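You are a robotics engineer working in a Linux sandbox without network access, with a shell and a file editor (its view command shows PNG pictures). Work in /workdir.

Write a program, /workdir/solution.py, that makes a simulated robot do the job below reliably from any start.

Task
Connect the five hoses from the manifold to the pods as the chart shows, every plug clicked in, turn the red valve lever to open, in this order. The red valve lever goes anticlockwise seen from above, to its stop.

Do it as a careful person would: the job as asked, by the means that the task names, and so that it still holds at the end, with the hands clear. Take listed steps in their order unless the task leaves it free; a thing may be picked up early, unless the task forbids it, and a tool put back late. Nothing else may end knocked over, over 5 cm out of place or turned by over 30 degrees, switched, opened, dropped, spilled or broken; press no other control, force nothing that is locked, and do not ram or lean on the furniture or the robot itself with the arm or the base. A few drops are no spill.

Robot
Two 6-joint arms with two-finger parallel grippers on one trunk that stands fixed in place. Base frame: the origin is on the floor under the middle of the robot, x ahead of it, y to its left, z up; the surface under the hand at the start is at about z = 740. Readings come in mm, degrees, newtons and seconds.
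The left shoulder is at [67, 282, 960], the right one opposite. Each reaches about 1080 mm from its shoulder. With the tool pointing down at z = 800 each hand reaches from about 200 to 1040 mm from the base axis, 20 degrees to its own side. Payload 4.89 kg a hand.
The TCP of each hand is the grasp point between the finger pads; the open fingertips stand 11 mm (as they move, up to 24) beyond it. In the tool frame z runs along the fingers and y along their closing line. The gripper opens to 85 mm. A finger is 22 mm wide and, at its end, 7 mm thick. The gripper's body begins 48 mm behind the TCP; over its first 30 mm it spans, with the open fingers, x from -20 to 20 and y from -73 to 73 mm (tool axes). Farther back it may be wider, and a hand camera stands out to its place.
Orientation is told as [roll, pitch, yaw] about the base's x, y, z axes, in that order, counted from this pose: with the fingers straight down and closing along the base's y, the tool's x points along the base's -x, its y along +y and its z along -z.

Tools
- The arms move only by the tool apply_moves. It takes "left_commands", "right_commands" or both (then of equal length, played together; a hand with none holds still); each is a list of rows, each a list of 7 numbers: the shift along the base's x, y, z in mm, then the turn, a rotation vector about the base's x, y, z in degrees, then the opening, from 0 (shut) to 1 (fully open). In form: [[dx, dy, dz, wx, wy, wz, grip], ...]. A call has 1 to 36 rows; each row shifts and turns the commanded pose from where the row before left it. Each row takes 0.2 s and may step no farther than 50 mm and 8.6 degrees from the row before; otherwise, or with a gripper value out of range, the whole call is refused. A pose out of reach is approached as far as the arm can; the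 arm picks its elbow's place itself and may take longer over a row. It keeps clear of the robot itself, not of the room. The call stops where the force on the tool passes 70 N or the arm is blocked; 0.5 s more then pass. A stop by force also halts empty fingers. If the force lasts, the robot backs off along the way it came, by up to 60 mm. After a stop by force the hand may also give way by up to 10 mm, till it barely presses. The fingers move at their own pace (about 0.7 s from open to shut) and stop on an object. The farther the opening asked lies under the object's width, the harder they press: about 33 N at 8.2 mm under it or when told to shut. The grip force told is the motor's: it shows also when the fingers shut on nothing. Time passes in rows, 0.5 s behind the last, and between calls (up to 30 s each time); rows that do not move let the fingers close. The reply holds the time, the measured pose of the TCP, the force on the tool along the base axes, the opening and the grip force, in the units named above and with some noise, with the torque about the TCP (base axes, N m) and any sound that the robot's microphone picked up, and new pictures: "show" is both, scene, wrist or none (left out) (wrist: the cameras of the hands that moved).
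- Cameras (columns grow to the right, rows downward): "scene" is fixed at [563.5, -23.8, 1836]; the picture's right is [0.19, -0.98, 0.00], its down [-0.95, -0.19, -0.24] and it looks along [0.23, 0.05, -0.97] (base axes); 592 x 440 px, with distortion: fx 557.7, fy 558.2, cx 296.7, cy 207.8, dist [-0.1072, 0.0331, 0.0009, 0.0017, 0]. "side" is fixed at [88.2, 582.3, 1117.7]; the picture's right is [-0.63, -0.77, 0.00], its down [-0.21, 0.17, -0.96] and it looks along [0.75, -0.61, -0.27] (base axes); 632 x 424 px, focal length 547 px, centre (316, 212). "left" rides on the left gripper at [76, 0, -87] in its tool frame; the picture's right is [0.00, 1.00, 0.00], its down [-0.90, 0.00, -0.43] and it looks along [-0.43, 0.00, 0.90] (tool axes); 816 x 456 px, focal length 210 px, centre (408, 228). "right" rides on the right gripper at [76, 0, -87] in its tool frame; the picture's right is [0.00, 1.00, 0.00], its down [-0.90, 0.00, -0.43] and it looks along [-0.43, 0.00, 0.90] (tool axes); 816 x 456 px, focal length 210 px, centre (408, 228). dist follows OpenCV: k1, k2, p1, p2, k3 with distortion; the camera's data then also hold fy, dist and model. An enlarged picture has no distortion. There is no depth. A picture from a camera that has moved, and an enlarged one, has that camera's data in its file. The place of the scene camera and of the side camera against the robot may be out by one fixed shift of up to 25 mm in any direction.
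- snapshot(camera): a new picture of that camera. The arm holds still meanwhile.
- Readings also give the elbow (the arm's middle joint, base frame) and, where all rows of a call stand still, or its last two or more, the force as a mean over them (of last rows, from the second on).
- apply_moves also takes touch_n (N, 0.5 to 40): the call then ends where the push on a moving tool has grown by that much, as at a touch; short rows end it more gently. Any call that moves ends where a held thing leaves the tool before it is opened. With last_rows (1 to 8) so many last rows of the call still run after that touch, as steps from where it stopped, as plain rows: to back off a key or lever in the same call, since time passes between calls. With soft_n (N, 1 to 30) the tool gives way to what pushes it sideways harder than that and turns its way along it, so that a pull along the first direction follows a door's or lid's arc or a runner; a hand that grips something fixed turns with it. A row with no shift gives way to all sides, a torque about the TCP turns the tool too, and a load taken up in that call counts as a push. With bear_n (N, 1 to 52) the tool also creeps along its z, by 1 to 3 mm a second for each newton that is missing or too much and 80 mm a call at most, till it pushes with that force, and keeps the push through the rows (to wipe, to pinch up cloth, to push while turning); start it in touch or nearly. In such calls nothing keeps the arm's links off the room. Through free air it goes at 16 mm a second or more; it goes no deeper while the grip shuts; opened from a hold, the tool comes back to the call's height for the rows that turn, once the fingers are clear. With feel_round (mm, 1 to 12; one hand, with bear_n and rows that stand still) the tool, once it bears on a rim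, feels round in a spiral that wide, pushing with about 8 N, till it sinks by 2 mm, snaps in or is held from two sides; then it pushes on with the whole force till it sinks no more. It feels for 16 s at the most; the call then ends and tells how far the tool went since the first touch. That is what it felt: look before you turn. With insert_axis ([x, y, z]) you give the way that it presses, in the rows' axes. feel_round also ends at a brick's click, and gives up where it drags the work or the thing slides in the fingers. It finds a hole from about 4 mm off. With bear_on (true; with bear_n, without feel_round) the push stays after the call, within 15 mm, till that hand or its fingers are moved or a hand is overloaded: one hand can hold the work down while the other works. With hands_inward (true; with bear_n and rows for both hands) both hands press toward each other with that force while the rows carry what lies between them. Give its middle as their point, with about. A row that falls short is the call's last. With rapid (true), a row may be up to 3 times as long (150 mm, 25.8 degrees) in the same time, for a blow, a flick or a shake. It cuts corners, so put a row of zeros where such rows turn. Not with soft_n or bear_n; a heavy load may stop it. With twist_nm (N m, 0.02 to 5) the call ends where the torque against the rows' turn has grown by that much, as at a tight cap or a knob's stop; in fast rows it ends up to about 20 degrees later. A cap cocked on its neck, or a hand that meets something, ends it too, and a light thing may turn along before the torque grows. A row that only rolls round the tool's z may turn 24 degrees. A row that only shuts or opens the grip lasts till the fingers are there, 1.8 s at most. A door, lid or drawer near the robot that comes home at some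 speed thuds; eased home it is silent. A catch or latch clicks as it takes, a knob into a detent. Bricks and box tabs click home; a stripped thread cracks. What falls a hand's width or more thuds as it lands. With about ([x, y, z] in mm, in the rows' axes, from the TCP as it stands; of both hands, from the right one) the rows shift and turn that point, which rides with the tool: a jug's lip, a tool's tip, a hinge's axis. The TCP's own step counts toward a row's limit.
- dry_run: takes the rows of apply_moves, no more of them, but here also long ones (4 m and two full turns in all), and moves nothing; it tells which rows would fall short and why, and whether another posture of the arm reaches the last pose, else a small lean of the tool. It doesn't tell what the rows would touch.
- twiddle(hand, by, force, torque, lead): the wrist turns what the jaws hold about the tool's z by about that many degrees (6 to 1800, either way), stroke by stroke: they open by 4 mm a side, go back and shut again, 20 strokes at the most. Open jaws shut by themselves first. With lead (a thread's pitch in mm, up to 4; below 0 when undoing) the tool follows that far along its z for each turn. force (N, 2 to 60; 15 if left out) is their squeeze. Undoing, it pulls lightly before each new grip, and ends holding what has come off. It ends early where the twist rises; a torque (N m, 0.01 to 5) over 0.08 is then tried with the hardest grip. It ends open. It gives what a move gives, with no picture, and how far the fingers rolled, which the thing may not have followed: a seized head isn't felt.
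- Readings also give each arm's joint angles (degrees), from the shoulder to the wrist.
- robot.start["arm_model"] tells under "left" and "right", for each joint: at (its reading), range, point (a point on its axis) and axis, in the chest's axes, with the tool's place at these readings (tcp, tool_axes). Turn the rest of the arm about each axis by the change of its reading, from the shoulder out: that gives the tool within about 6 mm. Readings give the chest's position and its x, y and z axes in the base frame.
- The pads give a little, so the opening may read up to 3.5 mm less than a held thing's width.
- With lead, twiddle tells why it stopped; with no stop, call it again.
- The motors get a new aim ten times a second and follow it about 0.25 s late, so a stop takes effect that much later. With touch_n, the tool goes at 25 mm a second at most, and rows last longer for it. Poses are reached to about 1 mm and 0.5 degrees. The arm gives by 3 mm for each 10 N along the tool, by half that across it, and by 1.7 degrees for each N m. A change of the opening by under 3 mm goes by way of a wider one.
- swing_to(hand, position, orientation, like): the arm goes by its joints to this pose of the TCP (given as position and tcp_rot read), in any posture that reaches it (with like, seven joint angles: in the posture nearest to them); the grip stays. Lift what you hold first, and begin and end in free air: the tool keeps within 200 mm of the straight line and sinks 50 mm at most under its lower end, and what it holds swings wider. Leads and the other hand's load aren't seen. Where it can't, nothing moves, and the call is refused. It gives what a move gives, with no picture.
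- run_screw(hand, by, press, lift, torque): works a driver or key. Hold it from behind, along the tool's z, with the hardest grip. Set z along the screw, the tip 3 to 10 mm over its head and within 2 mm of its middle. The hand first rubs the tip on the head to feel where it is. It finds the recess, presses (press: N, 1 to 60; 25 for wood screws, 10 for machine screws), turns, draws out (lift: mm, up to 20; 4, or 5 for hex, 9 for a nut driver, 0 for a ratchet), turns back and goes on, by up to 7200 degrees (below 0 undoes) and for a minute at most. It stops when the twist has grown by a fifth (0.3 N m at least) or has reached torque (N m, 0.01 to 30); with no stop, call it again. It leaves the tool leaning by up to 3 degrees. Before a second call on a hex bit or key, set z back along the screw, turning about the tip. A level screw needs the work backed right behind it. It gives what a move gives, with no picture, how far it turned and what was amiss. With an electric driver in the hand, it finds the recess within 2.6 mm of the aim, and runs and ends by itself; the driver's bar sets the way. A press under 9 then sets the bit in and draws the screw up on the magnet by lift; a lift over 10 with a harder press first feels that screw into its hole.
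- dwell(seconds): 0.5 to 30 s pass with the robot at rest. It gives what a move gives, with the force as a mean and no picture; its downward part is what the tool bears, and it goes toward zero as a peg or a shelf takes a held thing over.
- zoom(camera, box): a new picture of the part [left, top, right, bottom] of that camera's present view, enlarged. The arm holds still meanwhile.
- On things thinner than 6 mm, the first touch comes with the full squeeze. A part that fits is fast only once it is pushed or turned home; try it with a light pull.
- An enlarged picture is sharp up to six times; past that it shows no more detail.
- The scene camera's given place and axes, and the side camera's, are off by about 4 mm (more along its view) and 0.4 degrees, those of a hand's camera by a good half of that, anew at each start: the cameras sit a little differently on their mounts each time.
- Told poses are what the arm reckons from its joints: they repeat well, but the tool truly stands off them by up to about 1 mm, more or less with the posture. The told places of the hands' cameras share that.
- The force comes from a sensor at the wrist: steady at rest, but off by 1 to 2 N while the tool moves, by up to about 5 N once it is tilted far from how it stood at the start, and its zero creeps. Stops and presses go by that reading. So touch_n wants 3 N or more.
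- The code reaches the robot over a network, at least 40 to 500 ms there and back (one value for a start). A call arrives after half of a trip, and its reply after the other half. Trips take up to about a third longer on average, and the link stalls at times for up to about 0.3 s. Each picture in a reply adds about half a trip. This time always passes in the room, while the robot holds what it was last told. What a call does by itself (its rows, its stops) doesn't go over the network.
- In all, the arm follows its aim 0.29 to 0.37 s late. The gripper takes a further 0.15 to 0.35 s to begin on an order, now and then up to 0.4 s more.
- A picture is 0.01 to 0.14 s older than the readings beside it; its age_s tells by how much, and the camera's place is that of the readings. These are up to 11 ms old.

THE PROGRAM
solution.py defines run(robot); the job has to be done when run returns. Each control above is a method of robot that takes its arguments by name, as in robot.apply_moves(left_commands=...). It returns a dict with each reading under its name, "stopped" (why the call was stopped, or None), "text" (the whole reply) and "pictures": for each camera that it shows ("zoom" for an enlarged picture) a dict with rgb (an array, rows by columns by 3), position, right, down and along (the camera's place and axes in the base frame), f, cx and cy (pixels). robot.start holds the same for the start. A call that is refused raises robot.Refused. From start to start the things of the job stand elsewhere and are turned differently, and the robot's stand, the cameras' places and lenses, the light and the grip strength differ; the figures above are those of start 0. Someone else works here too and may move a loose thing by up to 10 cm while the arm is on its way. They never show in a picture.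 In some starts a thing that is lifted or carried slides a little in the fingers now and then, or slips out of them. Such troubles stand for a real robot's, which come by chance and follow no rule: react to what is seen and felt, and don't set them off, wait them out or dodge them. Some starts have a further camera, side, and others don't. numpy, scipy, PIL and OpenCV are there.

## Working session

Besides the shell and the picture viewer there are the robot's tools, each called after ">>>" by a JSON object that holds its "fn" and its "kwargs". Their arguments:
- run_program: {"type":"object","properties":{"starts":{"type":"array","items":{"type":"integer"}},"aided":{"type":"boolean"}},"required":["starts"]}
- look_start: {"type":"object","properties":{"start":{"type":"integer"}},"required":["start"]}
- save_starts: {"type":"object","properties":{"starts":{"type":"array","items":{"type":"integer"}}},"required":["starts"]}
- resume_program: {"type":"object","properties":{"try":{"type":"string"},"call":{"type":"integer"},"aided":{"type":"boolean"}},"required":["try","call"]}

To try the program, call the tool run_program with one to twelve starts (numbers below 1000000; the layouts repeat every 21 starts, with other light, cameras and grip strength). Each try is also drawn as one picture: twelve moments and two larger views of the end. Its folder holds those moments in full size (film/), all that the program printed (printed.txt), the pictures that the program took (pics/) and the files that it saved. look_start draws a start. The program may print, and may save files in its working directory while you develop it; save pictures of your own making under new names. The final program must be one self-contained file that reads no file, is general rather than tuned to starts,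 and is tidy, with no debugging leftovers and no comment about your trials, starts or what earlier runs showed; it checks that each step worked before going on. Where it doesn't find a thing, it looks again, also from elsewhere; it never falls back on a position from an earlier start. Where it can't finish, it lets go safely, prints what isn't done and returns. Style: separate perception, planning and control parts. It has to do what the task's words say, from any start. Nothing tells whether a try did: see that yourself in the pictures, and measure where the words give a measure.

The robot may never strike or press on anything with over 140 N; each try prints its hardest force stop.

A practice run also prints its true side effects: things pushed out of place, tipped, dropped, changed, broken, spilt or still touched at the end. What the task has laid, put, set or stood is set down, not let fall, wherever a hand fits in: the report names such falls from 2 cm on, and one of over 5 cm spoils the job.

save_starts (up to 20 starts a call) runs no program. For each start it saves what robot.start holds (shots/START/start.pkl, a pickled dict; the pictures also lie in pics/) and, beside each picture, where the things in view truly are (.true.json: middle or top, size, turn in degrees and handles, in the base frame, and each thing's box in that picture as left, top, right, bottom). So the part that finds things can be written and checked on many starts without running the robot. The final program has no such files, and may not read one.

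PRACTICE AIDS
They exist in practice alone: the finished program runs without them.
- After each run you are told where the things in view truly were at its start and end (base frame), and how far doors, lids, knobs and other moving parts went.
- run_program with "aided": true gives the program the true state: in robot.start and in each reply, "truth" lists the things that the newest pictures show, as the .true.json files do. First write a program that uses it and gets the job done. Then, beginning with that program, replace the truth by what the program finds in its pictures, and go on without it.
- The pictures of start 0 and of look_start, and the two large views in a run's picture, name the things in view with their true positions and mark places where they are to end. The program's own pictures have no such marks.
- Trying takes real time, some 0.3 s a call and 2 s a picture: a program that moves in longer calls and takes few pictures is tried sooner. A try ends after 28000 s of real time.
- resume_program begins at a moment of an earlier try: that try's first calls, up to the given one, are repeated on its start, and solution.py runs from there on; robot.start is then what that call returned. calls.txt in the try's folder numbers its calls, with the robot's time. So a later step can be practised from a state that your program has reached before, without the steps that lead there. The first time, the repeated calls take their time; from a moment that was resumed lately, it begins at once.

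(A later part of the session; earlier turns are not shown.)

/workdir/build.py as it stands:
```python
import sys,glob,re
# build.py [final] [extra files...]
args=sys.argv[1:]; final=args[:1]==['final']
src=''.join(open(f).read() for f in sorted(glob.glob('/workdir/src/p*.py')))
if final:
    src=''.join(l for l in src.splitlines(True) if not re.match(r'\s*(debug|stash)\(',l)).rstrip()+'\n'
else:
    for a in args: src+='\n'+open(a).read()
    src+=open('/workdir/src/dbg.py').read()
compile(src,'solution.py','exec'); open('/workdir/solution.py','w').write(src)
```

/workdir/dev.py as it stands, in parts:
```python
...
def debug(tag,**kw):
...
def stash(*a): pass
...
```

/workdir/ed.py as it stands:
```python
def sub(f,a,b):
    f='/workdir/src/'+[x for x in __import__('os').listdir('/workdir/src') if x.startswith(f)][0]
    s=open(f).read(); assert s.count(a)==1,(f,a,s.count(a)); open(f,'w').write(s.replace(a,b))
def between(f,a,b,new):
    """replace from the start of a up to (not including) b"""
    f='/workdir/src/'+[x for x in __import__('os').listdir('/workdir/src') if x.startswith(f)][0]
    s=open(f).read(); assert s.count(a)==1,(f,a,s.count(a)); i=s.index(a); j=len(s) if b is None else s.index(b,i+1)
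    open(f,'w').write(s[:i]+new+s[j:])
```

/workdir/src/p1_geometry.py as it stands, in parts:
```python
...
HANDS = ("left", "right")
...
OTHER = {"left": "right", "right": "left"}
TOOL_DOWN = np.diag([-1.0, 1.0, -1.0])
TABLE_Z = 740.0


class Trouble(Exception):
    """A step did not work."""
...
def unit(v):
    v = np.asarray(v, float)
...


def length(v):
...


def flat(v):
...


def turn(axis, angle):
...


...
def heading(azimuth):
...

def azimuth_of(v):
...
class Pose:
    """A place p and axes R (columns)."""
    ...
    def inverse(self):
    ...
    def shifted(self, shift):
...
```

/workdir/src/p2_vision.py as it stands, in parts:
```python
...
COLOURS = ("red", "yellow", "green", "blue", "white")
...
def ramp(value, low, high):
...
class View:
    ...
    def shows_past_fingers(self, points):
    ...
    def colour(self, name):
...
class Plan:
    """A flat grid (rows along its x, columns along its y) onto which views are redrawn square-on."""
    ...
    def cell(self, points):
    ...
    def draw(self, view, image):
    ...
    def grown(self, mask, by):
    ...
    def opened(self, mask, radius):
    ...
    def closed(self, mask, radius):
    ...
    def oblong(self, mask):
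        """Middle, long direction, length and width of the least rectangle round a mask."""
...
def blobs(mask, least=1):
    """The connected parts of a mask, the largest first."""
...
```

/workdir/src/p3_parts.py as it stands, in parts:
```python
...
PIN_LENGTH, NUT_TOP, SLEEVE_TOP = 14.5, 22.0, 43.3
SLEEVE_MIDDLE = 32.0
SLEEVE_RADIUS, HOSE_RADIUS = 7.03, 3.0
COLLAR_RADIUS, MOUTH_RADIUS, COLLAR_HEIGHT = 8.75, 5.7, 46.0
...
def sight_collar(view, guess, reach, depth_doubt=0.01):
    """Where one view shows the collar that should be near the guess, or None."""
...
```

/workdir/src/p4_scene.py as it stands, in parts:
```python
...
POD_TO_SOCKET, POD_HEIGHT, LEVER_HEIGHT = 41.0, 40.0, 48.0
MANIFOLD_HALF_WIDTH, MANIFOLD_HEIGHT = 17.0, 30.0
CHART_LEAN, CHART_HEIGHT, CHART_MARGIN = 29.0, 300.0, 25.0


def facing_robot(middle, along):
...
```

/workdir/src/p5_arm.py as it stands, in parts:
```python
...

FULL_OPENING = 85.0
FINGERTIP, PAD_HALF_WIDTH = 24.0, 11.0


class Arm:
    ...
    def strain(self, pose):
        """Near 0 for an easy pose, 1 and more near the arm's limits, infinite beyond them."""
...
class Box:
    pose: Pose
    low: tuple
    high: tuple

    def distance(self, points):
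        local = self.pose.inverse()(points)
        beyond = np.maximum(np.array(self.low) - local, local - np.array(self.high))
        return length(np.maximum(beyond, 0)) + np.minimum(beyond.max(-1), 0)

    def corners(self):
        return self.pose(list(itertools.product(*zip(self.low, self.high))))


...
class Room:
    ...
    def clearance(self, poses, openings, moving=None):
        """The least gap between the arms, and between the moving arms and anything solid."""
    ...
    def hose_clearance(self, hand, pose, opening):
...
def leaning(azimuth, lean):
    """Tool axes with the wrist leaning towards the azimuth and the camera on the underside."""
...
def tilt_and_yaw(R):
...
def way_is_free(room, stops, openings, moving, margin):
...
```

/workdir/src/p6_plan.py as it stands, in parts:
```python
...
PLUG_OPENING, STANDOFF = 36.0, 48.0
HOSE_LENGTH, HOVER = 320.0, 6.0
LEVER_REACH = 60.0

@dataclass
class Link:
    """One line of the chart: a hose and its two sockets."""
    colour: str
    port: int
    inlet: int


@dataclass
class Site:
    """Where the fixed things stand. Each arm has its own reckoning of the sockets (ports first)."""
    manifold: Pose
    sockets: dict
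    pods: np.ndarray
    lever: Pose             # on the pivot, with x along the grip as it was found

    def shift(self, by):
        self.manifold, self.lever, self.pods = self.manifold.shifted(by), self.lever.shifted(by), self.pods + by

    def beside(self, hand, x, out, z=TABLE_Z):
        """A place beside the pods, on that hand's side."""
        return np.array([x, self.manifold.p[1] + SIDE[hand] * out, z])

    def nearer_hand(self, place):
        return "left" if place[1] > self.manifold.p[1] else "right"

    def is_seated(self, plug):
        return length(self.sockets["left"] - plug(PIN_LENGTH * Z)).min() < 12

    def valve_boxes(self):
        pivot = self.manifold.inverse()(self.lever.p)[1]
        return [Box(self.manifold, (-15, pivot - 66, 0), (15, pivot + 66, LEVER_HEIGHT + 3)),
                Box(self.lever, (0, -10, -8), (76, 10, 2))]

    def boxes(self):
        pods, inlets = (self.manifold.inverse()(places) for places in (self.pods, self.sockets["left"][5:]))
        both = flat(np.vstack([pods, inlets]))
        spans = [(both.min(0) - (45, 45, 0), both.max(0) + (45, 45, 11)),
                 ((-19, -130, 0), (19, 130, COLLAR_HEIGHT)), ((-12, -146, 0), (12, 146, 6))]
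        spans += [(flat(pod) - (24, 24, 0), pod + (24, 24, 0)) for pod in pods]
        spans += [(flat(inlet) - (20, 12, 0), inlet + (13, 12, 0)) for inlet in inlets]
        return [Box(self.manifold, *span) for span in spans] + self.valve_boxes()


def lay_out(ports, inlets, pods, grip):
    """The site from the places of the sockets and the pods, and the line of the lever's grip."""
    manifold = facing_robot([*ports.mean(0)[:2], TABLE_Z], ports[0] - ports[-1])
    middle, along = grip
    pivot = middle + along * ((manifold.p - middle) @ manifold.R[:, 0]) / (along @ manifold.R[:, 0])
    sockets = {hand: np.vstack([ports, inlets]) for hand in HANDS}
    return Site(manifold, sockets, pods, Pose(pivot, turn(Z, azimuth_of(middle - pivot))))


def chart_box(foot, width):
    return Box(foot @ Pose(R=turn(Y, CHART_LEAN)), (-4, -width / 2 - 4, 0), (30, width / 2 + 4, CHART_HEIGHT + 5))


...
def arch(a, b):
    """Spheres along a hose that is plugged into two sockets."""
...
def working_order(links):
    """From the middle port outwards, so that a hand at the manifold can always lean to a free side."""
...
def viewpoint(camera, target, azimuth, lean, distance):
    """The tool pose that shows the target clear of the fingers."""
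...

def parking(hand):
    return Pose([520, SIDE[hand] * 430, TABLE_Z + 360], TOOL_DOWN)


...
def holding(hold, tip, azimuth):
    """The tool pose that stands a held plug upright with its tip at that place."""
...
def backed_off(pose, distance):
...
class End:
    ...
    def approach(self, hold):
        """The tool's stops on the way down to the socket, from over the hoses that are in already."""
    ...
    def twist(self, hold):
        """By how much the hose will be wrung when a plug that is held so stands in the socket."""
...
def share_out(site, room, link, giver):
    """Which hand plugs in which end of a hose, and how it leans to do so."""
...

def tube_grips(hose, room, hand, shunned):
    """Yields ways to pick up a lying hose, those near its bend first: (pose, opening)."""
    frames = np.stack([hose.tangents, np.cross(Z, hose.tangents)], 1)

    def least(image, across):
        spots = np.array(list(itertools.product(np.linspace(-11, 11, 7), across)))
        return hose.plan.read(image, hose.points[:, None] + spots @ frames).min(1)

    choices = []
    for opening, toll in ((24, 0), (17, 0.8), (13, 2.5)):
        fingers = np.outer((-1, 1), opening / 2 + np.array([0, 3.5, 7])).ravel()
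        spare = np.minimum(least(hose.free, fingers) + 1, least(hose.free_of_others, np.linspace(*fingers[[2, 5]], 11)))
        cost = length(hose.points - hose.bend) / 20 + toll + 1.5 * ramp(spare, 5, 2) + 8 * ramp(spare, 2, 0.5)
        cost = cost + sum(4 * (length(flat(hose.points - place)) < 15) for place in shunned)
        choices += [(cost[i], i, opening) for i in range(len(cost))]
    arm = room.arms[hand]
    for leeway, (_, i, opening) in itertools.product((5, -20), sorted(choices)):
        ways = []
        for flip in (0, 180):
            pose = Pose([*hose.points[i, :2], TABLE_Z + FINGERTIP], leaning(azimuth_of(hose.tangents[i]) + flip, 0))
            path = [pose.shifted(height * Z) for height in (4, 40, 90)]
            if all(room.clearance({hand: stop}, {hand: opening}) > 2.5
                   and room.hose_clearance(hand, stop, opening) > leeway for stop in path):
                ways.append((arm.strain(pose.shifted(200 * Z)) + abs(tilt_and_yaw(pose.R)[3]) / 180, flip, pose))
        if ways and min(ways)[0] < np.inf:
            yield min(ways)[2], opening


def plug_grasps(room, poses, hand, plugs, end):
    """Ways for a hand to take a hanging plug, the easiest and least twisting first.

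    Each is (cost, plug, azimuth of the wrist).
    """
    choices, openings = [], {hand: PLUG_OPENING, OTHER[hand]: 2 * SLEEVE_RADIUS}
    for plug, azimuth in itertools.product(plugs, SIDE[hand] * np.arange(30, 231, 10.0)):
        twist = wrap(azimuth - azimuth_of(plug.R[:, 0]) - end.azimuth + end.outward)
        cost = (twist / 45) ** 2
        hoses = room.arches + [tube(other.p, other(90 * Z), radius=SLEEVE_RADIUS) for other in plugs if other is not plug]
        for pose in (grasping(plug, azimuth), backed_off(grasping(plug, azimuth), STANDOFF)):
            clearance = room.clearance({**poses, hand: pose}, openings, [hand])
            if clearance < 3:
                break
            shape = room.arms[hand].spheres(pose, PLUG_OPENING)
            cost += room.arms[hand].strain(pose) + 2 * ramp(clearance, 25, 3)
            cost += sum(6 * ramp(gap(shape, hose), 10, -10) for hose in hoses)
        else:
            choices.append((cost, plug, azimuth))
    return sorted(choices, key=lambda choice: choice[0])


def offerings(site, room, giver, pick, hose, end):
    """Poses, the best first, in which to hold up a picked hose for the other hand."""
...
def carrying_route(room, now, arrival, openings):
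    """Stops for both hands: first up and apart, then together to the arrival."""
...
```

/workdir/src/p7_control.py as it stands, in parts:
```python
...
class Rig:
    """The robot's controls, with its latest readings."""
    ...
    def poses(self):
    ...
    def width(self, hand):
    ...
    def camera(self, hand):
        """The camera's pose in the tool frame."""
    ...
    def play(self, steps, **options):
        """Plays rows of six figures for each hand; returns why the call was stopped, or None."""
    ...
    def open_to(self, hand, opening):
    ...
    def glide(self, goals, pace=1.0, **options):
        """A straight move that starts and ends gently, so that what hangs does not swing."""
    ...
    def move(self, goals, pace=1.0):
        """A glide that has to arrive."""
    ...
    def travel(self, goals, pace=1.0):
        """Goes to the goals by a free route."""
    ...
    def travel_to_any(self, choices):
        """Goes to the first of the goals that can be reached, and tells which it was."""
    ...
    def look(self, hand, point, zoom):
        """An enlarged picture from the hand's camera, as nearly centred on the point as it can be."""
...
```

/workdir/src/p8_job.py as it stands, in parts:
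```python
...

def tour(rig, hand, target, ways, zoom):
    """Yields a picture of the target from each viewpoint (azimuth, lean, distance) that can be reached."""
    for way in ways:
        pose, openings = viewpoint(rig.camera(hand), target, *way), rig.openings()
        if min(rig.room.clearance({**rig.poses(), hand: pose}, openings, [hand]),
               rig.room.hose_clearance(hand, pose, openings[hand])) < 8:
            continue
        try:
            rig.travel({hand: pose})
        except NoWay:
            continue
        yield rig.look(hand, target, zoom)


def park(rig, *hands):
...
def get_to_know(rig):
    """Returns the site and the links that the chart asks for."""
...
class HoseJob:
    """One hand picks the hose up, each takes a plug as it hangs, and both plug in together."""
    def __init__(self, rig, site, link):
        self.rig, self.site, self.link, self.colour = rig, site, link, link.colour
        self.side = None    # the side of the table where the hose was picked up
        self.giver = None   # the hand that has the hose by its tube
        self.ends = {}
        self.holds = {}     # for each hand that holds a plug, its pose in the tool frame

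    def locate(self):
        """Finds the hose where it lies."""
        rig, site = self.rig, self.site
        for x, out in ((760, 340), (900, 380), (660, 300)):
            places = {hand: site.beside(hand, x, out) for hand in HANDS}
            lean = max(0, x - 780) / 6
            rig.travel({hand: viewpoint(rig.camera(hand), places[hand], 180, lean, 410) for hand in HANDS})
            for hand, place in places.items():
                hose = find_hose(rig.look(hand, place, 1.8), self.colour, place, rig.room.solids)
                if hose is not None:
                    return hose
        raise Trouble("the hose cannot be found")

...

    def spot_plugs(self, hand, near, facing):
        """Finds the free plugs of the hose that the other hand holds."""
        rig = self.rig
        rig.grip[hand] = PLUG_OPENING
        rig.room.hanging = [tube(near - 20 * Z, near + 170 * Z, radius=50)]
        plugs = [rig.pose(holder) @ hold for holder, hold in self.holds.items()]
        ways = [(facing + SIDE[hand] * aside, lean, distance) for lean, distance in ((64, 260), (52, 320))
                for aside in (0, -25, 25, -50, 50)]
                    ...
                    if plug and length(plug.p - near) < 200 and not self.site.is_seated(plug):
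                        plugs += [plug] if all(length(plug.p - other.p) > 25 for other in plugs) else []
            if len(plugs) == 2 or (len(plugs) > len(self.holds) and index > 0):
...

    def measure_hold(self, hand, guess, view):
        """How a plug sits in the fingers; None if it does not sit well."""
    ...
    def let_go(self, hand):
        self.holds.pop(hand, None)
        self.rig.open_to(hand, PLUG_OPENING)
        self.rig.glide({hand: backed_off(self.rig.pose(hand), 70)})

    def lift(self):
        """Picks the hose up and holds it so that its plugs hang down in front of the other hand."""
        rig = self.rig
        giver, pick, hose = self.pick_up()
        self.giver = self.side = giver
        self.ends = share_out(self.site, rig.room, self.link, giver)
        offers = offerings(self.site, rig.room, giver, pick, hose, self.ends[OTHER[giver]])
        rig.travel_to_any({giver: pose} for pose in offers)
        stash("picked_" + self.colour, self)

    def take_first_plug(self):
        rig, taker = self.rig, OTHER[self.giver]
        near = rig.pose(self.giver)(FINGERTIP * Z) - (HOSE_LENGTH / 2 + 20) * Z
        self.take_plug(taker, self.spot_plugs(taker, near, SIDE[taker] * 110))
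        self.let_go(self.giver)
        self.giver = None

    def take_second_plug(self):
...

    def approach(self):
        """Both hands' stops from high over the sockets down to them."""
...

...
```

View /workdir/v/s.png

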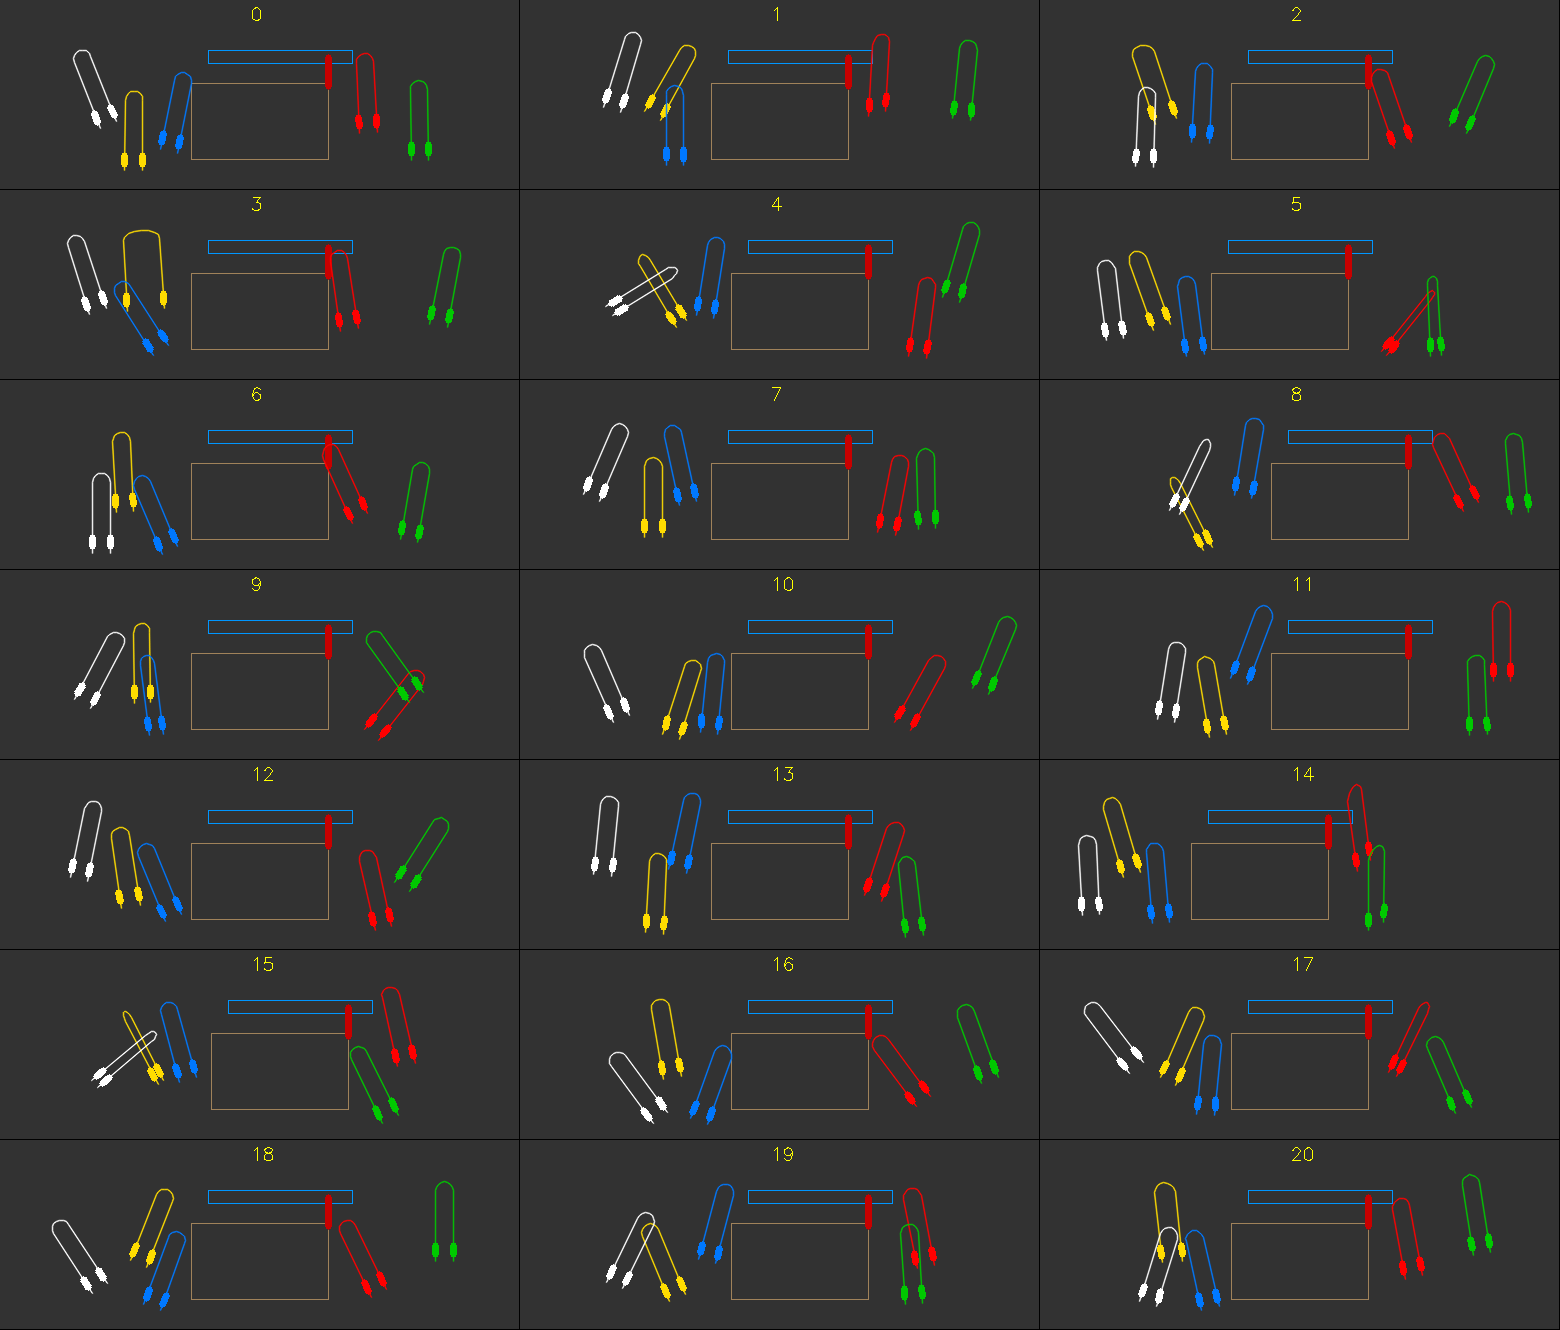

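```bash
cd /workdir && cat > e1.py <<'EOF'
from ed import *
between('p4','@dataclass\nclass LyingHose',None,'''@dataclass
class LyingHose:
    """A loose hose as seen from above."""
    points: np.ndarray      # along the middle of the tube
    tangents: np.ndarray
    spare: dict             # for each opening, the room left round fingers that straddle each point
    bend: np.ndarray        # the middle of the bend
    ends: np.ndarray        # halfway between the plugs

    def legs(self):
        return unit(flat(self.ends - self.bend))


class TableMap:
    """A view redrawn on the table, with a mask for each hose's colour."""

    def __init__(self, view, middle, solids, half=(300, 360)):
        self.eye = view.pose.p
        self.plan = plan = Plan(Pose([*middle[:2], TABLE_Z + HOSE_RADIUS]), *half, 0.75)
        self.seen = view.shows_past_fingers(plan.points)
        self.masks = {colour: plan.mask(view, colour) & self.seen & ~self.hidden_by(solids, colour) for colour in COLOURS}
        self.nuts = plan.opened(plan.mask(view, "brass"), 4.5)
        grey, window = plan.draw(view, view.smooth).min(-1), np.ones((int(34 / plan.step),) * 2, np.uint8)
        self.masks["white"] &= (grey > 105) & (cv2.morphologyEx(grey, cv2.MORPH_TOPHAT, window) > 55)

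    def on_table(self, points):
        """Where points appear on the map."""
        rays = points - self.eye
        return self.eye + rays * (self.plan.pose.p[2] - self.eye[2]) / np.minimum(rays[..., 2:], -20)

    def hidden_by(self, solids, colour):
        hidden = np.zeros(self.plan.shape, np.uint8)
        for box in solids:
            if colour in box.colours:
                cells = self.plan.cell(self.on_table(box.corners()))
                cv2.fillConvexPoly(hidden, cv2.convexHull(np.round(cells[:, ::-1]).astype(np.int32)), 1)
        return hidden > 0

    def read(self, image, points):
        return self.plan.read(image, self.on_table(points))

    def hose(self, colour):
        """The mask of the hose of that colour, or None."""
        plan = self.plan
        pieces = [piece for piece in blobs(plan.closed(self.masks[colour], 1), 150) if plan.oblong(piece)[2] > 26]
        if not pieces:
            return None
        own = np.any(pieces, 0)
        own &= blobs(plan.grown(own, 18))[0]
        return own if own.sum() * plan.step ** 2 > 500 else None


def trace_tube(plan, own):
    """Points and tangents along the middle of a hose's tube, and the middles of its plugs."""
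    depth = cv2.GaussianBlur(plan.depth(own), (0, 0), 1.0)
    ridge = own & (depth > 1.6) & (depth > cv2.dilate(depth, np.ones((3, 3))) - 0.25)
    radius = np.clip(np.median(depth[ridge]), HOSE_RADIUS, 2 * HOSE_RADIUS) if ridge.any() else HOSE_RADIUS
    plugs = [plan.points[blob].mean(0) for blob in blobs(depth > 1.8 * radius, 25)[:2]]
    points, area = plan.points[ridge & ~plan.grown(depth > 1.6 * radius, 9)], plan.points[own]
    points = points[np.unique(np.round(points / 2), axis=0, return_index=True)[1]]
    kept, tangents = [], []
    for point, near in zip(points, cKDTree(area).query_ball_point(points, 3 * radius)):
        spread, axes = np.linalg.eigh(np.cov(area[near].T))
        if spread[2] > 3 * spread[1]:
            kept.append(point + axes[:, 1] * ((area[near].mean(0) - point) @ axes[:, 1]))
            tangents.append(axes[:, 2])
    return np.array(kept), np.array(tangents), plugs


def raise_tube(points, eye, colour, others):
    """Moves a tube's points up their lines of sight to where the other maps show the tube too."""
    heights = np.arange(0, 200, 2.0)
    raised = points[:, None] + (eye - points)[:, None] * (heights / (eye[2] - points[0, 2]))[:, None]
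    agreement = sum(table.read(cv2.GaussianBlur(table.masks[colour].astype(np.float32), (0, 0), 2.5).clip(0, 0.85), raised)
                    for table in others)
    near = np.exp(-0.5 * (length(points[:, None] - points) / 8) ** 2)
    agreement = near @ agreement / near.sum(1, keepdims=True) - heights / 1000 + 0.1 * (heights == 0)
    return raised[np.arange(len(points)), agreement.argmax(1)], agreement.max(1) / len(others)


def find_hose(tables, colour):
    """The hose of that colour, from a map made from above and others made from the side; or None."""
    top, own = tables[0], tables[0].hose(colour)
    if own is None:
        return None
    plan = top.plan
    points, tangents, plugs = trace_tube(plan, own)
    if len(points) < 30:
        return None
    area = plan.points[own]
    ends = np.mean(plugs or area, 0)
    bend = area[length(area - ends) > length(area - ends).max() - 7].mean(0)
    others = plan.opened((np.any(list(top.masks.values()), 0) | plan.grown(top.nuts, 3)) & ~plan.grown(own, 1.5), 1.0)
    frames, free, free_of_others = np.stack([tangents, np.cross(Z, tangents)], 1), plan.depth(~(others | own)), plan.depth(~others)

    def least(image, across):
        spots = np.array(list(itertools.product(np.linspace(-PAD_HALF_WIDTH, PAD_HALF_WIDTH, 7), across)))
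        return plan.read(image, points[:, None] + spots @ frames).min(1)

    spare = {opening: np.minimum(least(free, np.outer((-1, 1), opening / 2 + np.array([0, 3.5, 7])).ravel()) + 1,
                                 least(free_of_others, np.linspace(-1, 1, 11) * (opening / 2 + 7)))
             for opening in TUBE_OPENINGS}
    raised, agreement = raise_tube(points, top.eye, colour, tables[1:])
    bend, ends = (place + (raised - points)[length(points - place).argmin()] for place in (bend, ends))
    sure = agreement > 0.5
    debug("find_hose", points=len(points), sure=sure.sum(), plugs=len(plugs), z=np.percentile(raised[:, 2], [10, 50, 90, 100]))
    if sure.sum() < 15:
        return None
    return LyingHose(raised[sure], tangents[sure], {opening: room[sure] for opening, room in spare.items()}, bend, ends)


def still_lies(view, colour, hose, place):
    """Whether the view shows the hose where it was seen before, near that place."""
    table = TableMap(view, place, [], (200, 200))
    points = hose.points[view.shows_past_fingers(hose.points) & (length(hose.points - place) < 80)]
    shown = table.plan.grown(table.plan.mask(view, colour) if place[2] > TABLE_Z + 30 else table.masks[colour], 1.0)
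    return len(points) > 3 and table.read(shown, points).mean() > 0.7
''')
sub('p4','CHART_LEAN, CHART_HEIGHT, CHART_MARGIN = 29.0, 300.0, 25.0\n','CHART_LEAN, CHART_HEIGHT, CHART_MARGIN = 29.0, 300.0, 25.0\nTUBE_OPENINGS = (24.0, 17.0, 13.0)\n')
sub('p5','''FULL_OPENING = 85.0
FINGERTIP, PAD_HALF_WIDTH = 24.0, 11.0

''','')
sub('p1','TABLE_Z = 740.0\n','TABLE_Z = 740.0\nFULL_OPENING, FINGERTIP, PAD_HALF_WIDTH = 85.0, 24.0, 11.0\n')
sub('p5','''    high: tuple
''','''    high: tuple
    colours: tuple = ()     # the hoses' colours that the thing itself shows
''')
between('p6','    def valve_boxes','\n\ndef lay_out','''    def valve_boxes(self):
        pivot = self.manifold.inverse()(self.lever.p)[1]
        return [Box(self.manifold, (-15, pivot - 66, 0), (15, pivot + 66, LEVER_HEIGHT + 3), ("yellow", "white")),
                Box(self.lever, (0, -10, -8), (76, 10, 2), ("red",))]

    def boxes(self):
        pods, inlets = (self.manifold.inverse()(places) for places in (self.pods, self.sockets["left"][5:]))
        both = flat(np.vstack([pods, inlets]))
        spans = [(both.min(0) - (45, 45, 0), both.max(0) + (45, 45, 11)),
                 ((-19, -130, 0), (19, 130, COLLAR_HEIGHT), ("blue", "white")),
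                 ((-12, -146, 0), (12, 146, 6), ("white",))]
        spans += [(flat(pod) - (24, 24, 0), pod + (24, 24, 0), ("white",)) for pod in pods]
        spans += [(flat(inlet) - (20, 12, 0), inlet + (13, 12, 0), ("white",)) for inlet in inlets]
        return [Box(self.manifold, *span) for span in spans] + self.valve_boxes()
''')
sub('p6','''    return Box(foot @ Pose(R=turn(Y, CHART_LEAN)), (-4, -width / 2 - 4, 0), (30, width / 2 + 4, CHART_HEIGHT + 5))''','''    sheet, half = foot @ Pose(R=turn(Y, CHART_LEAN)), width / 2 + 4
    return Box(sheet, (-4, -half, 0), (30, half, CHART_HEIGHT + 5), COLOURS)''')
between('p6','def tube_grips','def plug_grasps','''def tube_grips(hose, room, hand, shunned):
    """Yields ways to pick up a lying hose, those near its bend first: (pose, opening)."""
    choices = []
    for (opening, spare), toll in zip(hose.spare.items(), (0, 0.8, 2.5)):
        cost = length(hose.points - hose.bend) / 20 + toll + 1.5 * ramp(spare, 5, 2) + 8 * ramp(spare, 2, 0.5)
        cost = cost + sum(4 * (length(flat(hose.points - place)) < 15) for place in shunned)
        choices += [(cost[i], i, opening) for i in range(len(cost))]
    for leeway, (_, i, opening) in itertools.product((5, -20), sorted(choices)):
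        ways = []
        for flip in (0, 180):
            pose = Pose(hose.points[i] + (FINGERTIP - HOSE_RADIUS) * Z, leaning(azimuth_of(hose.tangents[i]) + flip, 0))
            path = [pose.shifted(height * Z) for height in (4, 40, 90)]
            if all(room.clearance({hand: stop}, {hand: opening}) > 2.5
                   and room.hose_clearance(hand, stop, opening) > leeway for stop in path):
                ways.append((room.arms[hand].strain(path[-1]) + abs(tilt_and_yaw(pose.R)[3]) / 180, flip, pose))
        if ways:
            yield min(ways)[2], opening


def raising(site, room, now, hand, hose):
    """Stops that stand a pinched hose up on its plugs, so that what lies on it slides off, and then lift it."""
    pick, legs, openings = now[hand], hose.legs(), dict.fromkeys(HANDS, PLUG_OPENING)
    under_valve = min(box.distance(hose.points + 40 * Z).min() for box in site.valve_boxes()) < 10
    drag = 60 * legs * under_valve + 8 * Z
    start, tips = pick.shifted(drag), hose.ends + SLEEVE_MIDDLE * legs + drag
    for angle in (72, 54, 36, 0):
        tilts = [turn(np.cross(Z, legs), part * angle) for part in (1 / 3, 2 / 3, 1)]
        stops = [start] * under_valve + [Pose(tips + R @ (start.p - tips), R @ start.R) for R in tilts if angle]
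        last = (stops or [start])[-1]
        for back in (0, 60, 120):
            way = stops + [Pose([last.p[0] - back, last.p[1], max(tips[2] + 290, last.p[2] + 60)], last.R)]
            if way_is_free(room, [now] + [{**now, hand: stop} for stop in way], openings, [hand], (0, -10)):
                return way
    return [pick.shifted(90 * Z), pick.shifted(290 * Z - 60 * X)]


''')
between('p8','    def locate(self):','    def spot_plugs','''    def survey_hose(self, place):
        """Looks at a place from above and from both sides; returns the hose if it lies there."""
        rig, hand = self.rig, self.site.nearer_hand(place)
        if length(flat(rig.pose(OTHER[hand]).p - place)) < 450:
            park(rig, OTHER[hand])
        tables, lean = [], max(0, length(flat(place)) - 880) / 6
        distance = 400 if abs(place[1] - self.site.manifold.p[1]) < 200 else 340
        for aside, more in ((0, 0), (90, 20), (-90, 20), (0, 35)):
            if len(tables) < 3 and visit(rig, hand, place + aside * Y, 180, lean + more, distance):
                tables.append(TableMap(rig.look(hand, place, 1.8), place, rig.room.solids, (250, 250)))
        return find_hose(tables, self.colour) if len(tables) > 1 else None

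    def locate(self):
        """Finds the hose where it lies."""
        rig, site = self.rig, self.site
        for x, out in ((760, 340), (900, 400), (780, 60), (660, 300), (1020, 420)):
            for hand in sorted(HANDS, key=lambda hand: hand != self.side):
                place = site.beside(hand, x, out)
                if abs(rig.pose(OTHER[hand]).p[1] - place[1]) < 450:
                    park(rig, OTHER[hand])
                for view in tour(rig, hand, place, [(180, max(0, x - 780) / 6, 410)], 1.8):
                    table = TableMap(view, place, rig.room.solids)
                    mask = table.hose(self.colour)
                    hose = mask is not None and self.survey_hose(table.plan.oblong(mask)[0])
                    if hose:
                        return hose
        raise Trouble("the hose cannot be found")

    def pinch(self):
        """Takes the lying hose by its tube, near the bend. Returns the hose as it lay."""
        rig, hose = self.rig, self.locate()
        hand = self.side = self.site.nearer_hand(hose.bend)
        grip = next(tube_grips(hose, rig.room, hand, self.shunned), None)
        if grip is None:
            raise Trouble("no hand fits in where the hose lies")
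        pose, opening = grip
        debug("pick", pose=pose, bend=hose.bend, ends=hose.ends, opening=opening)
        place, rig.grip[hand] = pose(FINGERTIP * Z), opening
        rig.travel({hand: pose.shifted(45 * Z)})
        self.shunned.append(place)
        if not still_lies(rig.look(hand, place, 2), self.colour, hose, place):
            raise Trouble("the hose is no longer where it was seen")
        rig.move({hand: pose.shifted(18 * Z)})
        rig.shift(hand, -23 * Z, 7, touch_n=4)
        if rig.pose(hand).p[2] < pose.p[2] + 3:
            rig.shift(hand, 1.5 * Z, 1)
            rig.open_to(hand, 0)
            if 4 < rig.width(hand) < 8:
                self.giver, self.shunned = hand, []
                return hose
            rig.open_to(hand, opening)
        rig.glide({hand: pose.shifted(60 * Z)})
        raise Trouble("the fingers did not get the tube")

''')
between('p8','def tour(','def park','''def visit(rig, hand, target, azimuth, lean, distance):
    """Takes the hand's camera to a viewpoint; tells whether that could be done."""
    pose, openings = viewpoint(rig.camera(hand), target, azimuth, lean, distance), rig.openings()
    if min(rig.room.clearance({**rig.poses(), hand: pose}, openings, [hand]),
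           rig.room.hose_clearance(hand, pose, openings[hand])) < 8:
        return False
    try:
        rig.travel({hand: pose})
    except NoWay:
        return False
    return True


def tour(rig, hand, target, ways, zoom):
    """Yields a picture of the target from each viewpoint (azimuth, lean, distance) that can be reached."""
    for way in ways:
        if visit(rig, hand, target, *way):
            yield rig.look(hand, target, zoom)


''')
between('p8','    def lift(self):','    def take_first_plug','''    def lift(self):
        """Picks the hose up and holds it so that its plugs hang down in front of the other hand."""
        rig, hose = self.rig, self.pinch()
        giver, pick = self.giver, rig.pose(self.giver)
        self.ends = share_out(self.site, rig.room, self.link, giver)
        for stop in raising(self.site, rig.room, rig.poses(), giver, hose):
            rig.move({giver: stop})
        offers = offerings(self.site, rig.room, giver, pick, hose, self.ends[OTHER[giver]])
        rig.travel_to_any({giver: pose} for pose in offers)
        stash("picked_" + self.colour, self)

''')
sub('p8','''        self.ends = {}
''','''        self.shunned = []   # places where the tube could not be taken
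        self.ends = {}
''')
sub('p8','''its pose in the tool frame

''','''its pose in the tool frame
        self.doubtful = []  # hands whose plug has shifted in the fingers
        self.seated = []    # hands whose plug has clicked in

''')
sub('p8','''        self.holds.pop(hand, None)
        self.rig.open_to''','''        self.holds.pop(hand, None)
        self.doubtful = [other for other in self.doubtful if other != hand]
        self.giver = None if hand == self.giver else self.giver
        self.rig.open_to''')
sub('p8','''        self.let_go(self.giver)
        self.giver = None
''','''        self.let_go(self.giver)
''')
between('p8','    def approach(self):','\n\n# =====','''    def recheck_hold(self, hand, view):
        """Measures anew how the plug sits in the fingers."""
        hold = self.measure_hold(hand, self.holds[hand], view)
        if hold is None:
            self.doubtful.append(hand)
            raise Trouble("a plug has shifted in the fingers")
        self.holds[hand] = hold

    def aim(self, hand):
        """Lines a plug up just over its socket."""
        rig, end = self.rig, self.ends[hand]
        view = rig.look(hand, end.socket + 23 * Z, 3.5)
        self.recheck_hold(hand, view)
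        collar = sight_collar(view, end.socket, 4)
        debug("aim", collar=collar, socket=end.socket)
        rig.move({hand: holding(self.holds[hand], (end.socket if collar is None else collar) + 3 * Z, end.azimuth)})

    def depth(self, hand):
        """How far the pin is in its socket."""
        return self.ends[hand].socket[2] - (self.rig.pose(hand) @ self.holds[hand]).p[2]

    def enter(self, hand):
        """Puts the pin into the socket's mouth, feeling for it if need be."""
        rig = self.rig
        for _ in range(3):
            self.aim(hand)
            rig.shift(hand, -11 * Z, 5, touch_n=5)
            if self.depth(hand) < 2.5:
                rig.play({hand: np.zeros((3, 6))}, bear_n=10, feel_round=4, insert_axis=[0, 0, -1])
            debug("enter", depth=self.depth(hand))
            if self.depth(hand) >= 2.5:
                return
            rig.shift(hand, (self.depth(hand) + HOVER) * Z, 3)
        self.doubtful.append(hand)
        raise Trouble("a pin does not find its socket")

    def push_home(self, hand):
        """Pushes the plug in till it clicks, and tries it with a light pull."""
        rig = self.rig
        for force in (21, 30, 38):
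            rig.shift(hand, -(16 + force) * Z, 16, touch_n=force)
            clicked, depth = "heard" in rig.reading, self.depth(hand)
            debug("push", clicked=clicked, depth=depth)
            if clicked or depth > PIN_LENGTH - 1.5:
                resisted = rig.shift(hand, 12 * Z, 8, touch_n=7)
                debug("pull", depth=self.depth(hand))
                if resisted and self.depth(hand) > depth - 1.5:
                    self.seated.append(hand)
                    return
        self.doubtful.append(hand)
        raise Trouble("a plug does not click in")

    def withdraw(self):
        """Lets go of both plugs and leaves the way the hands came."""
        rig = self.rig
        rig.grip.update(dict.fromkeys(HANDS, 24.0))
        rig.play({hand: np.zeros((2, 6)) for hand in HANDS})
        self.holds = {}
        rig.glide({hand: rig.pose(hand).shifted(45 * heading(self.ends[hand].azimuth) + 50 * Z) for hand in HANDS}, 0.7)
        rig.glide({hand: backed_off(rig.pose(hand), 130) for hand in HANDS})
        rig.room.arches.append(arch(*(end.socket for end in self.ends.values())))

    def retreat(self, stops):
        """Takes both hands back up, so high that a loose plug hangs clear of the other hoses."""
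        rig = self.rig
        for stop in stops[::-1]:
            if any(rig.pose(hand).p[2] < stop[hand].p[2] - 5 and length(rig.pose(hand).p - stop[hand].p) < 150
                   for hand in HANDS):
                rig.glide(stop)
        for rise in (130, 70):
            goals = {hand: rig.pose(hand).shifted(rise * Z) for hand in HANDS}
            if rig.room.clearance(goals, rig.openings()) > 0:
                rig.glide(goals)
                return

    def plug_in(self):
        """Carries both plugs to their sockets and pushes them home."""
        stash("both_" + self.colour, self)
        rig = self.rig
        stops = [dict(zip(HANDS, stop)) for stop in zip(*(self.ends[h].approach(self.holds[h]) for h in HANDS))]
        try:
            for stop in carrying_route(rig.room, rig.poses(), stops[0], rig.openings()) + stops[1:]:
                rig.move(stop)
            for step, hand in itertools.product((self.enter, self.push_home), HANDS):
                step(hand)
        except Trouble:
            if self.seated:
                self.withdraw()
            else:
                self.retreat(stops)
            raise
        self.withdraw()
        stash("done_" + self.colour, self)

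    def free_empty_hands(self):
        for hand in HANDS:
            if self.rig.width(hand) < (11 if hand in self.holds else 3) and self.rig.grip[hand] == 0:
                self.let_go(hand)
        if not self.holds and not self.giver:
            self.rig.room.hanging = []

    def advance(self):
        """Does the step that follows from what the hands hold."""
        self.free_empty_hands()
        twists = {hand: abs(self.ends[hand].twist(hold)) for hand, hold in self.holds.items()}
        debug("step", twists=twists, doubtful=self.doubtful, giver=self.giver)
        if len(self.holds) == 2 and self.doubtful:
            self.let_go(self.doubtful[0])
        elif len(self.holds) == 2 and max(twists.values()) > self.twist_limit:
            self.twist_limit += 15
            self.let_go(max(twists, key=twists.get))
        elif len(self.holds) == 2:
            self.plug_in()
        elif self.holds:
            self.take_second_plug()
        elif self.giver:
            self.take_first_plug()
        else:
            self.lift()

    def connect(self):
        for _ in range(30):
            try:
                self.advance()
            except Trouble as trouble:
                print(f"{self.colour} hose: {trouble}"[:90])
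                debug("TROUBLE", what=str(trouble))
                stash("trouble_" + self.colour, self)
            if self.seated:
                break
        if len(self.seated) < 2:
            raise Trouble(f"the {self.colour} hose is not connected")
''')
sub('p6','HOSE_LENGTH, HOVER = 320.0, 6.0','HOSE_LENGTH, HOVER = 320.0, 10.0')
sub('p8','all(length(plug.p - other.p) > 25 for other in plugs)','all(length(plug(25 * Z) - other(25 * Z)) > 25 for other in plugs)')
EOF
python3 e1.py && cat > x_pick.py <<'EOF'
def run(robot):
    rig = Rig(robot)
    site, links = get_to_know(rig)
    for link in working_order(links):
        job=HoseJob(rig, site, link)
        for k in range(2):
            for _ in range(3):
                try: job.lift(); break
                except Trouble as t: print(link.colour,t); debug("TROUBLE",what=str(t)); job.free_empty_hands()
            if not job.giver: break
            robot.snapshot(camera='scene')
            job.let_go(job.giver)
EOF
python3 build.py
```

```text
(no output)
```

>>> {"fn": "run_program", "kwargs": {"starts": [4,6,9,19], "aided": true}}

```text
start 4: the program ran to its end; ended at 114 s after 39 calls; force stops 0; side effects: vl green hose is still touched; picture: runs/025_start4/film.png
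truly, at the start (base frame, mm): red hose middle [750.0, -360.0, 744.0]; red hose plug middle [649.0, -325.0, 747.0], turned -97.0 degrees; red hose plug middle [644.0, -368.0, 747.0], turned -97.0 degrees; yellow hose middle [812.0, 309.0, 748.0]; yellow hose plug middle [717.0, 270.0, 748.0], turned 107.0 degrees; yellow hose plug middle [734.0, 245.0, 750.0], turned 136.0 degrees; green hose middle [890.0, -463.0, 744.0]; green hose plug middle [795.0, -413.0, 747.0], turned -106.0 degrees; green hose plug middle [783.0, -455.0, 747.0], turned -106.0 degrees; blue hose middle [851.0, 168.0, 744.0]; blue hose plug middle [751.0, 206.0, 747.0], turned -99.0 degrees; blue hose plug middle [744.0, 163.0, 747.0], turned -99.0 degrees; white hose middle [805.0, 323.0, 752.0]; white hose plug middle [762.0, 417.0, 749.0], turned 18.0 degrees; white hose plug middle [740.0, 401.0, 748.0], turned 45.0 degrees; red valve lever middle [856.0, -220.0, 785.0], turned to 0.0 degrees (shut 0.0, open 90.0)
truly, at the end (base frame, mm): red hose middle [750.0, -360.0, 744.0]; red hose plug middle [649.0, -325.0, 747.0], turned -97.0 degrees; red hose plug middle [644.0, -368.0, 747.0], turned -97.0 degrees; yellow hose middle [812.0, 309.0, 748.0]; yellow hose plug middle [717.0, 270.0, 748.0], turned 107.0 degrees; yellow hose plug middle [734.0, 245.0, 750.0], turned 136.0 degrees; green hose middle [897.0, -467.0, 744.0]; green hose plug middle [803.0, -413.0, 747.0], turned -101.0 degrees; green hose plug middle [791.0, -467.0, 747.0], turned -112.0 degrees; blue hose middle [851.0, 168.0, 744.0]; blue hose plug middle [751.0, 206.0, 747.0], turned -99.0 degrees; blue hose plug middle [744.0, 163.0, 747.0], turned -99.0 degrees; white hose middle [805.0, 323.0, 752.0];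 white hose plug middle [762.0, 417.0, 749.0], turned 18.0 degrees; white hose plug middle [740.0, 401.0, 748.0], turned 45.0 degrees; red valve lever middle [856.0, -220.0, 785.0], turned to 0.0 degrees (shut 0.0, open 90.0)
truly, parts that move: red valve lever turns from 0 (shut) to 90 (open) degrees: 0 at the start, 0 to 0 on the way, 0 at the end
CRASH ['connect', 'advance', 'lift', 'raising'] TypeError("can't multiply sequence by non-int of type 'numpy.bool'")
real 88 s cpu 14 s

start 6: the program ran to its end; ended at 92 s after 39 calls; force stops 0; side effects: vl green hose is still touched; picture: runs/025_start6/film.png
truly, at the start (base frame, mm): red hose middle [810.0, -199.0, 744.0]; red hose plug middle [703.0, -223.0, 747.0], turned -56.0 degrees; red hose plug middle [728.0, -260.0, 747.0], turned -56.0 degrees; yellow hose middle [838.0, 344.0, 744.0]; yellow hose plug middle [733.0, 361.0, 747.0], turned -87.0 degrees; yellow hose plug middle [735.0, 317.0, 747.0], turned -87.0 degrees; green hose middle [764.0, -394.0, 744.0]; green hose plug middle [665.0, -354.0, 747.0], turned -100.0 degrees; green hose plug middle [657.0, -397.0, 747.0], turned -100.0 degrees; blue hose middle [733.0, 274.0, 744.0]; blue hose plug middle [627.0, 253.0, 747.0], turned -63.0 degrees; blue hose plug middle [647.0, 214.0, 747.0], turned -63.0 degrees; white hose middle [736.0, 396.0, 744.0]; white hose plug middle [632.0, 418.0, 747.0], turned -90.0 degrees; white hose plug middle [632.0, 374.0, 747.0], turned -90.0 degrees; red valve lever middle [856.0, -170.0, 785.0], turned to 0.0 degrees (shut 0.0, open 90.0)
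truly, at the end (base frame, mm): red hose middle [810.0, -199.0, 744.0]; red hose plug middle [703.0, -223.0, 747.0], turned -56.0 degrees; red hose plug middle [728.0, -260.0, 747.0], turned -56.0 degrees; yellow hose middle [838.0, 344.0, 744.0]; yellow hose plug middle [733.0, 361.0, 747.0], turned -87.0 degrees; yellow hose plug middle [735.0, 317.0, 747.0], turned -87.0 degrees; green hose middle [770.0, -399.0, 744.0]; green hose plug middle [671.0, -354.0, 747.0], turned -95.0 degrees; green hose plug middle [666.0, -411.0, 747.0], turned -105.0 degrees; blue hose middle [733.0, 274.0, 744.0]; blue hose plug middle [627.0, 253.0, 747.0], turned -63.0 degrees; blue hose plug middle [647.0, 214.0, 747.0], turned -63.0 degrees; white hose middle [736.0, 396.0, 744.0]; white hose plug middle [632.0, 418.0, 747.0], turned -90.0 degrees; white hose plug middle [632.0, 374.0, 747.0], turned -90.0 degrees; red valve lever middle [856.0, -170.0, 785.0], turned to 0.0 degrees (shut 0.0, open 90.0)
truly, parts that move: red valve lever turns from 0 (shut) to 90 (open) degrees: 0 at the start, 0 to 0 on the way, 0 at the end
CRASH ['connect', 'advance', 'lift', 'raising'] TypeError("can't multiply sequence by non-int of type 'numpy.bool'")
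real 80 s cpu 14 s

start 9: the program ran to its end; ended at 93 s after 39 calls; force stops 0; side effects: vl green hose is still touched; picture: runs/025_start9/film.png
truly, at the start (base frame, mm): red hose middle [729.0, -356.0, 750.0]; red hose plug middle [661.0, -275.0, 747.0], turned -128.0 degrees; red hose plug middle [634.0, -310.0, 747.0], turned -128.0 degrees; yellow hose middle [836.0, 295.0, 744.0]; yellow hose plug middle [730.0, 314.0, 747.0], turned -90.0 degrees; yellow hose plug middle [732.0, 273.0, 747.0], turned -89.0 degrees; green hose middle [826.0, -318.0, 744.0]; green hose plug middle [728.0, -361.0, 747.0], turned -55.0 degrees; green hose plug middle [753.0, -397.0, 747.0], turned -55.0 degrees; blue hose middle [756.0, 275.0, 745.0]; blue hose plug middle [650.0, 279.0, 747.0], turned -80.0 degrees; blue hose plug middle [654.0, 245.0, 747.0], turned -85.0 degrees; white hose middle [819.0, 385.0, 744.0]; white hose plug middle [738.0, 453.0, 747.0], turned -117.0 degrees; white hose plug middle [716.0, 414.0, 747.0], turned -118.0 degrees; red valve lever middle [856.0, -170.0, 785.0], turned to 0.0 degrees (shut 0.0, open 90.0)
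truly, at the end (base frame, mm): red hose middle [733.0, -350.0, 750.0]; red hose plug middle [661.0, -274.0, 747.0], turned -124.0 degrees; red hose plug middle [634.0, -310.0, 747.0], turned -125.0 degrees; yellow hose middle [836.0, 295.0, 744.0]; yellow hose plug middle [730.0, 314.0, 747.0], turned -90.0 degrees; yellow hose plug middle [732.0, 273.0, 747.0], turned -89.0 degrees; green hose middle [832.0, -316.0, 744.0]; green hose plug middle [733.0, -356.0, 747.0], turned -50.0 degrees; green hose plug middle [761.0, -392.0, 747.0], turned -64.0 degrees; blue hose middle [756.0, 275.0, 745.0]; blue hose plug middle [650.0, 279.0, 747.0], turned -80.0 degrees; blue hose plug middle [654.0, 245.0, 747.0], turned -85.0 degrees; white hose middle [819.0, 385.0, 744.0]; white hose plug middle [738.0, 453.0, 747.0], turned -117.0 degrees; white hose plug middle [716.0, 414.0, 747.0], turned -118.0 degrees; red valve lever middle [856.0, -170.0, 785.0], turned to 0.0 degrees (shut 0.0, open 90.0)
truly, parts that move: red valve lever turns from 0 (shut) to 90 (open) degrees: 0 at the start, 0 to 0 on the way, 0 at the end
CRASH ['connect', 'advance', 'lift', 'raising'] TypeError("can't multiply sequence by non-int of type 'numpy.bool'")
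real 83 s cpu 14 s

start 19: the program ran to its end; ended at 91 s after 39 calls; force stops 0; side effects: vl green hose is still touched; picture: runs/025_start19/film.png
truly, at the start (base frame, mm): red hose middle [849.0, -341.0, 744.0]; red hose plug middle [742.0, -339.0, 747.0], turned -80.0 degrees; red hose plug middle [751.0, -383.0, 747.0], turned -79.0 degrees; yellow hose middle [764.0, 304.0, 747.0]; yellow hose plug middle [659.0, 284.0, 747.0], turned -67.0 degrees; yellow hose plug middle [676.0, 244.0, 747.0], turned -68.0 degrees; green hose middle [759.0, -327.0, 745.0]; green hose plug middle [653.0, -312.0, 747.0], turned -85.0 degrees; green hose plug middle [656.0, -356.0, 747.0], turned -86.0 degrees; blue hose middle [861.0, 150.0, 744.0]; blue hose plug middle [765.0, 198.0, 747.0], turned -105.0 degrees; blue hose plug middle [754.0, 155.0, 747.0], turned -105.0 degrees; white hose middle [792.0, 359.0, 744.0]; white hose plug middle [707.0, 424.0, 747.0], turned -116.0 degrees; white hose plug middle [690.0, 384.0, 747.0], turned -116.0 degrees; red valve lever middle [856.0, -220.0, 785.0], turned to 0.0 degrees (shut 0.0, open 90.0)
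truly, at the end (base frame, mm): red hose middle [849.0, -341.0, 744.0]; red hose plug middle [742.0, -339.0, 747.0], turned -80.0 degrees; red hose plug middle [751.0, -383.0, 747.0], turned -79.0 degrees; yellow hose middle [764.0, 304.0, 747.0]; yellow hose plug middle [659.0, 284.0, 747.0], turned -67.0 degrees; yellow hose plug middle [676.0, 244.0, 747.0], turned -68.0 degrees; green hose middle [759.0, -325.0, 745.0]; green hose plug middle [653.0, -312.0, 747.0], turned -85.0 degrees; green hose plug middle [656.0, -356.0, 747.0], turned -85.0 degrees; blue hose middle [861.0, 150.0, 744.0]; blue hose plug middle [765.0, 198.0, 747.0], turned -105.0 degrees; blue hose plug middle [754.0, 155.0, 747.0], turned -105.0 degrees; white hose middle [792.0, 359.0, 744.0]; white hose plug middle [707.0, 424.0, 747.0], turned -116.0 degrees; white hose plug middle [690.0, 384.0, 747.0], turned -116.0 degrees; red valve lever middle [856.0, -220.0, 785.0], turned to 0.0 degrees (shut 0.0, open 90.0)
truly, parts that move: red valve lever turns from 0 (shut) to 90 (open) degrees: 0 at the start, 0 to 0 on the way, 0 at the end
CRASH ['connect', 'advance', 'lift', 'raising'] TypeError("can't multiply sequence by non-int of type 'numpy.bool'")
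real 82 s cpu 14 s
```

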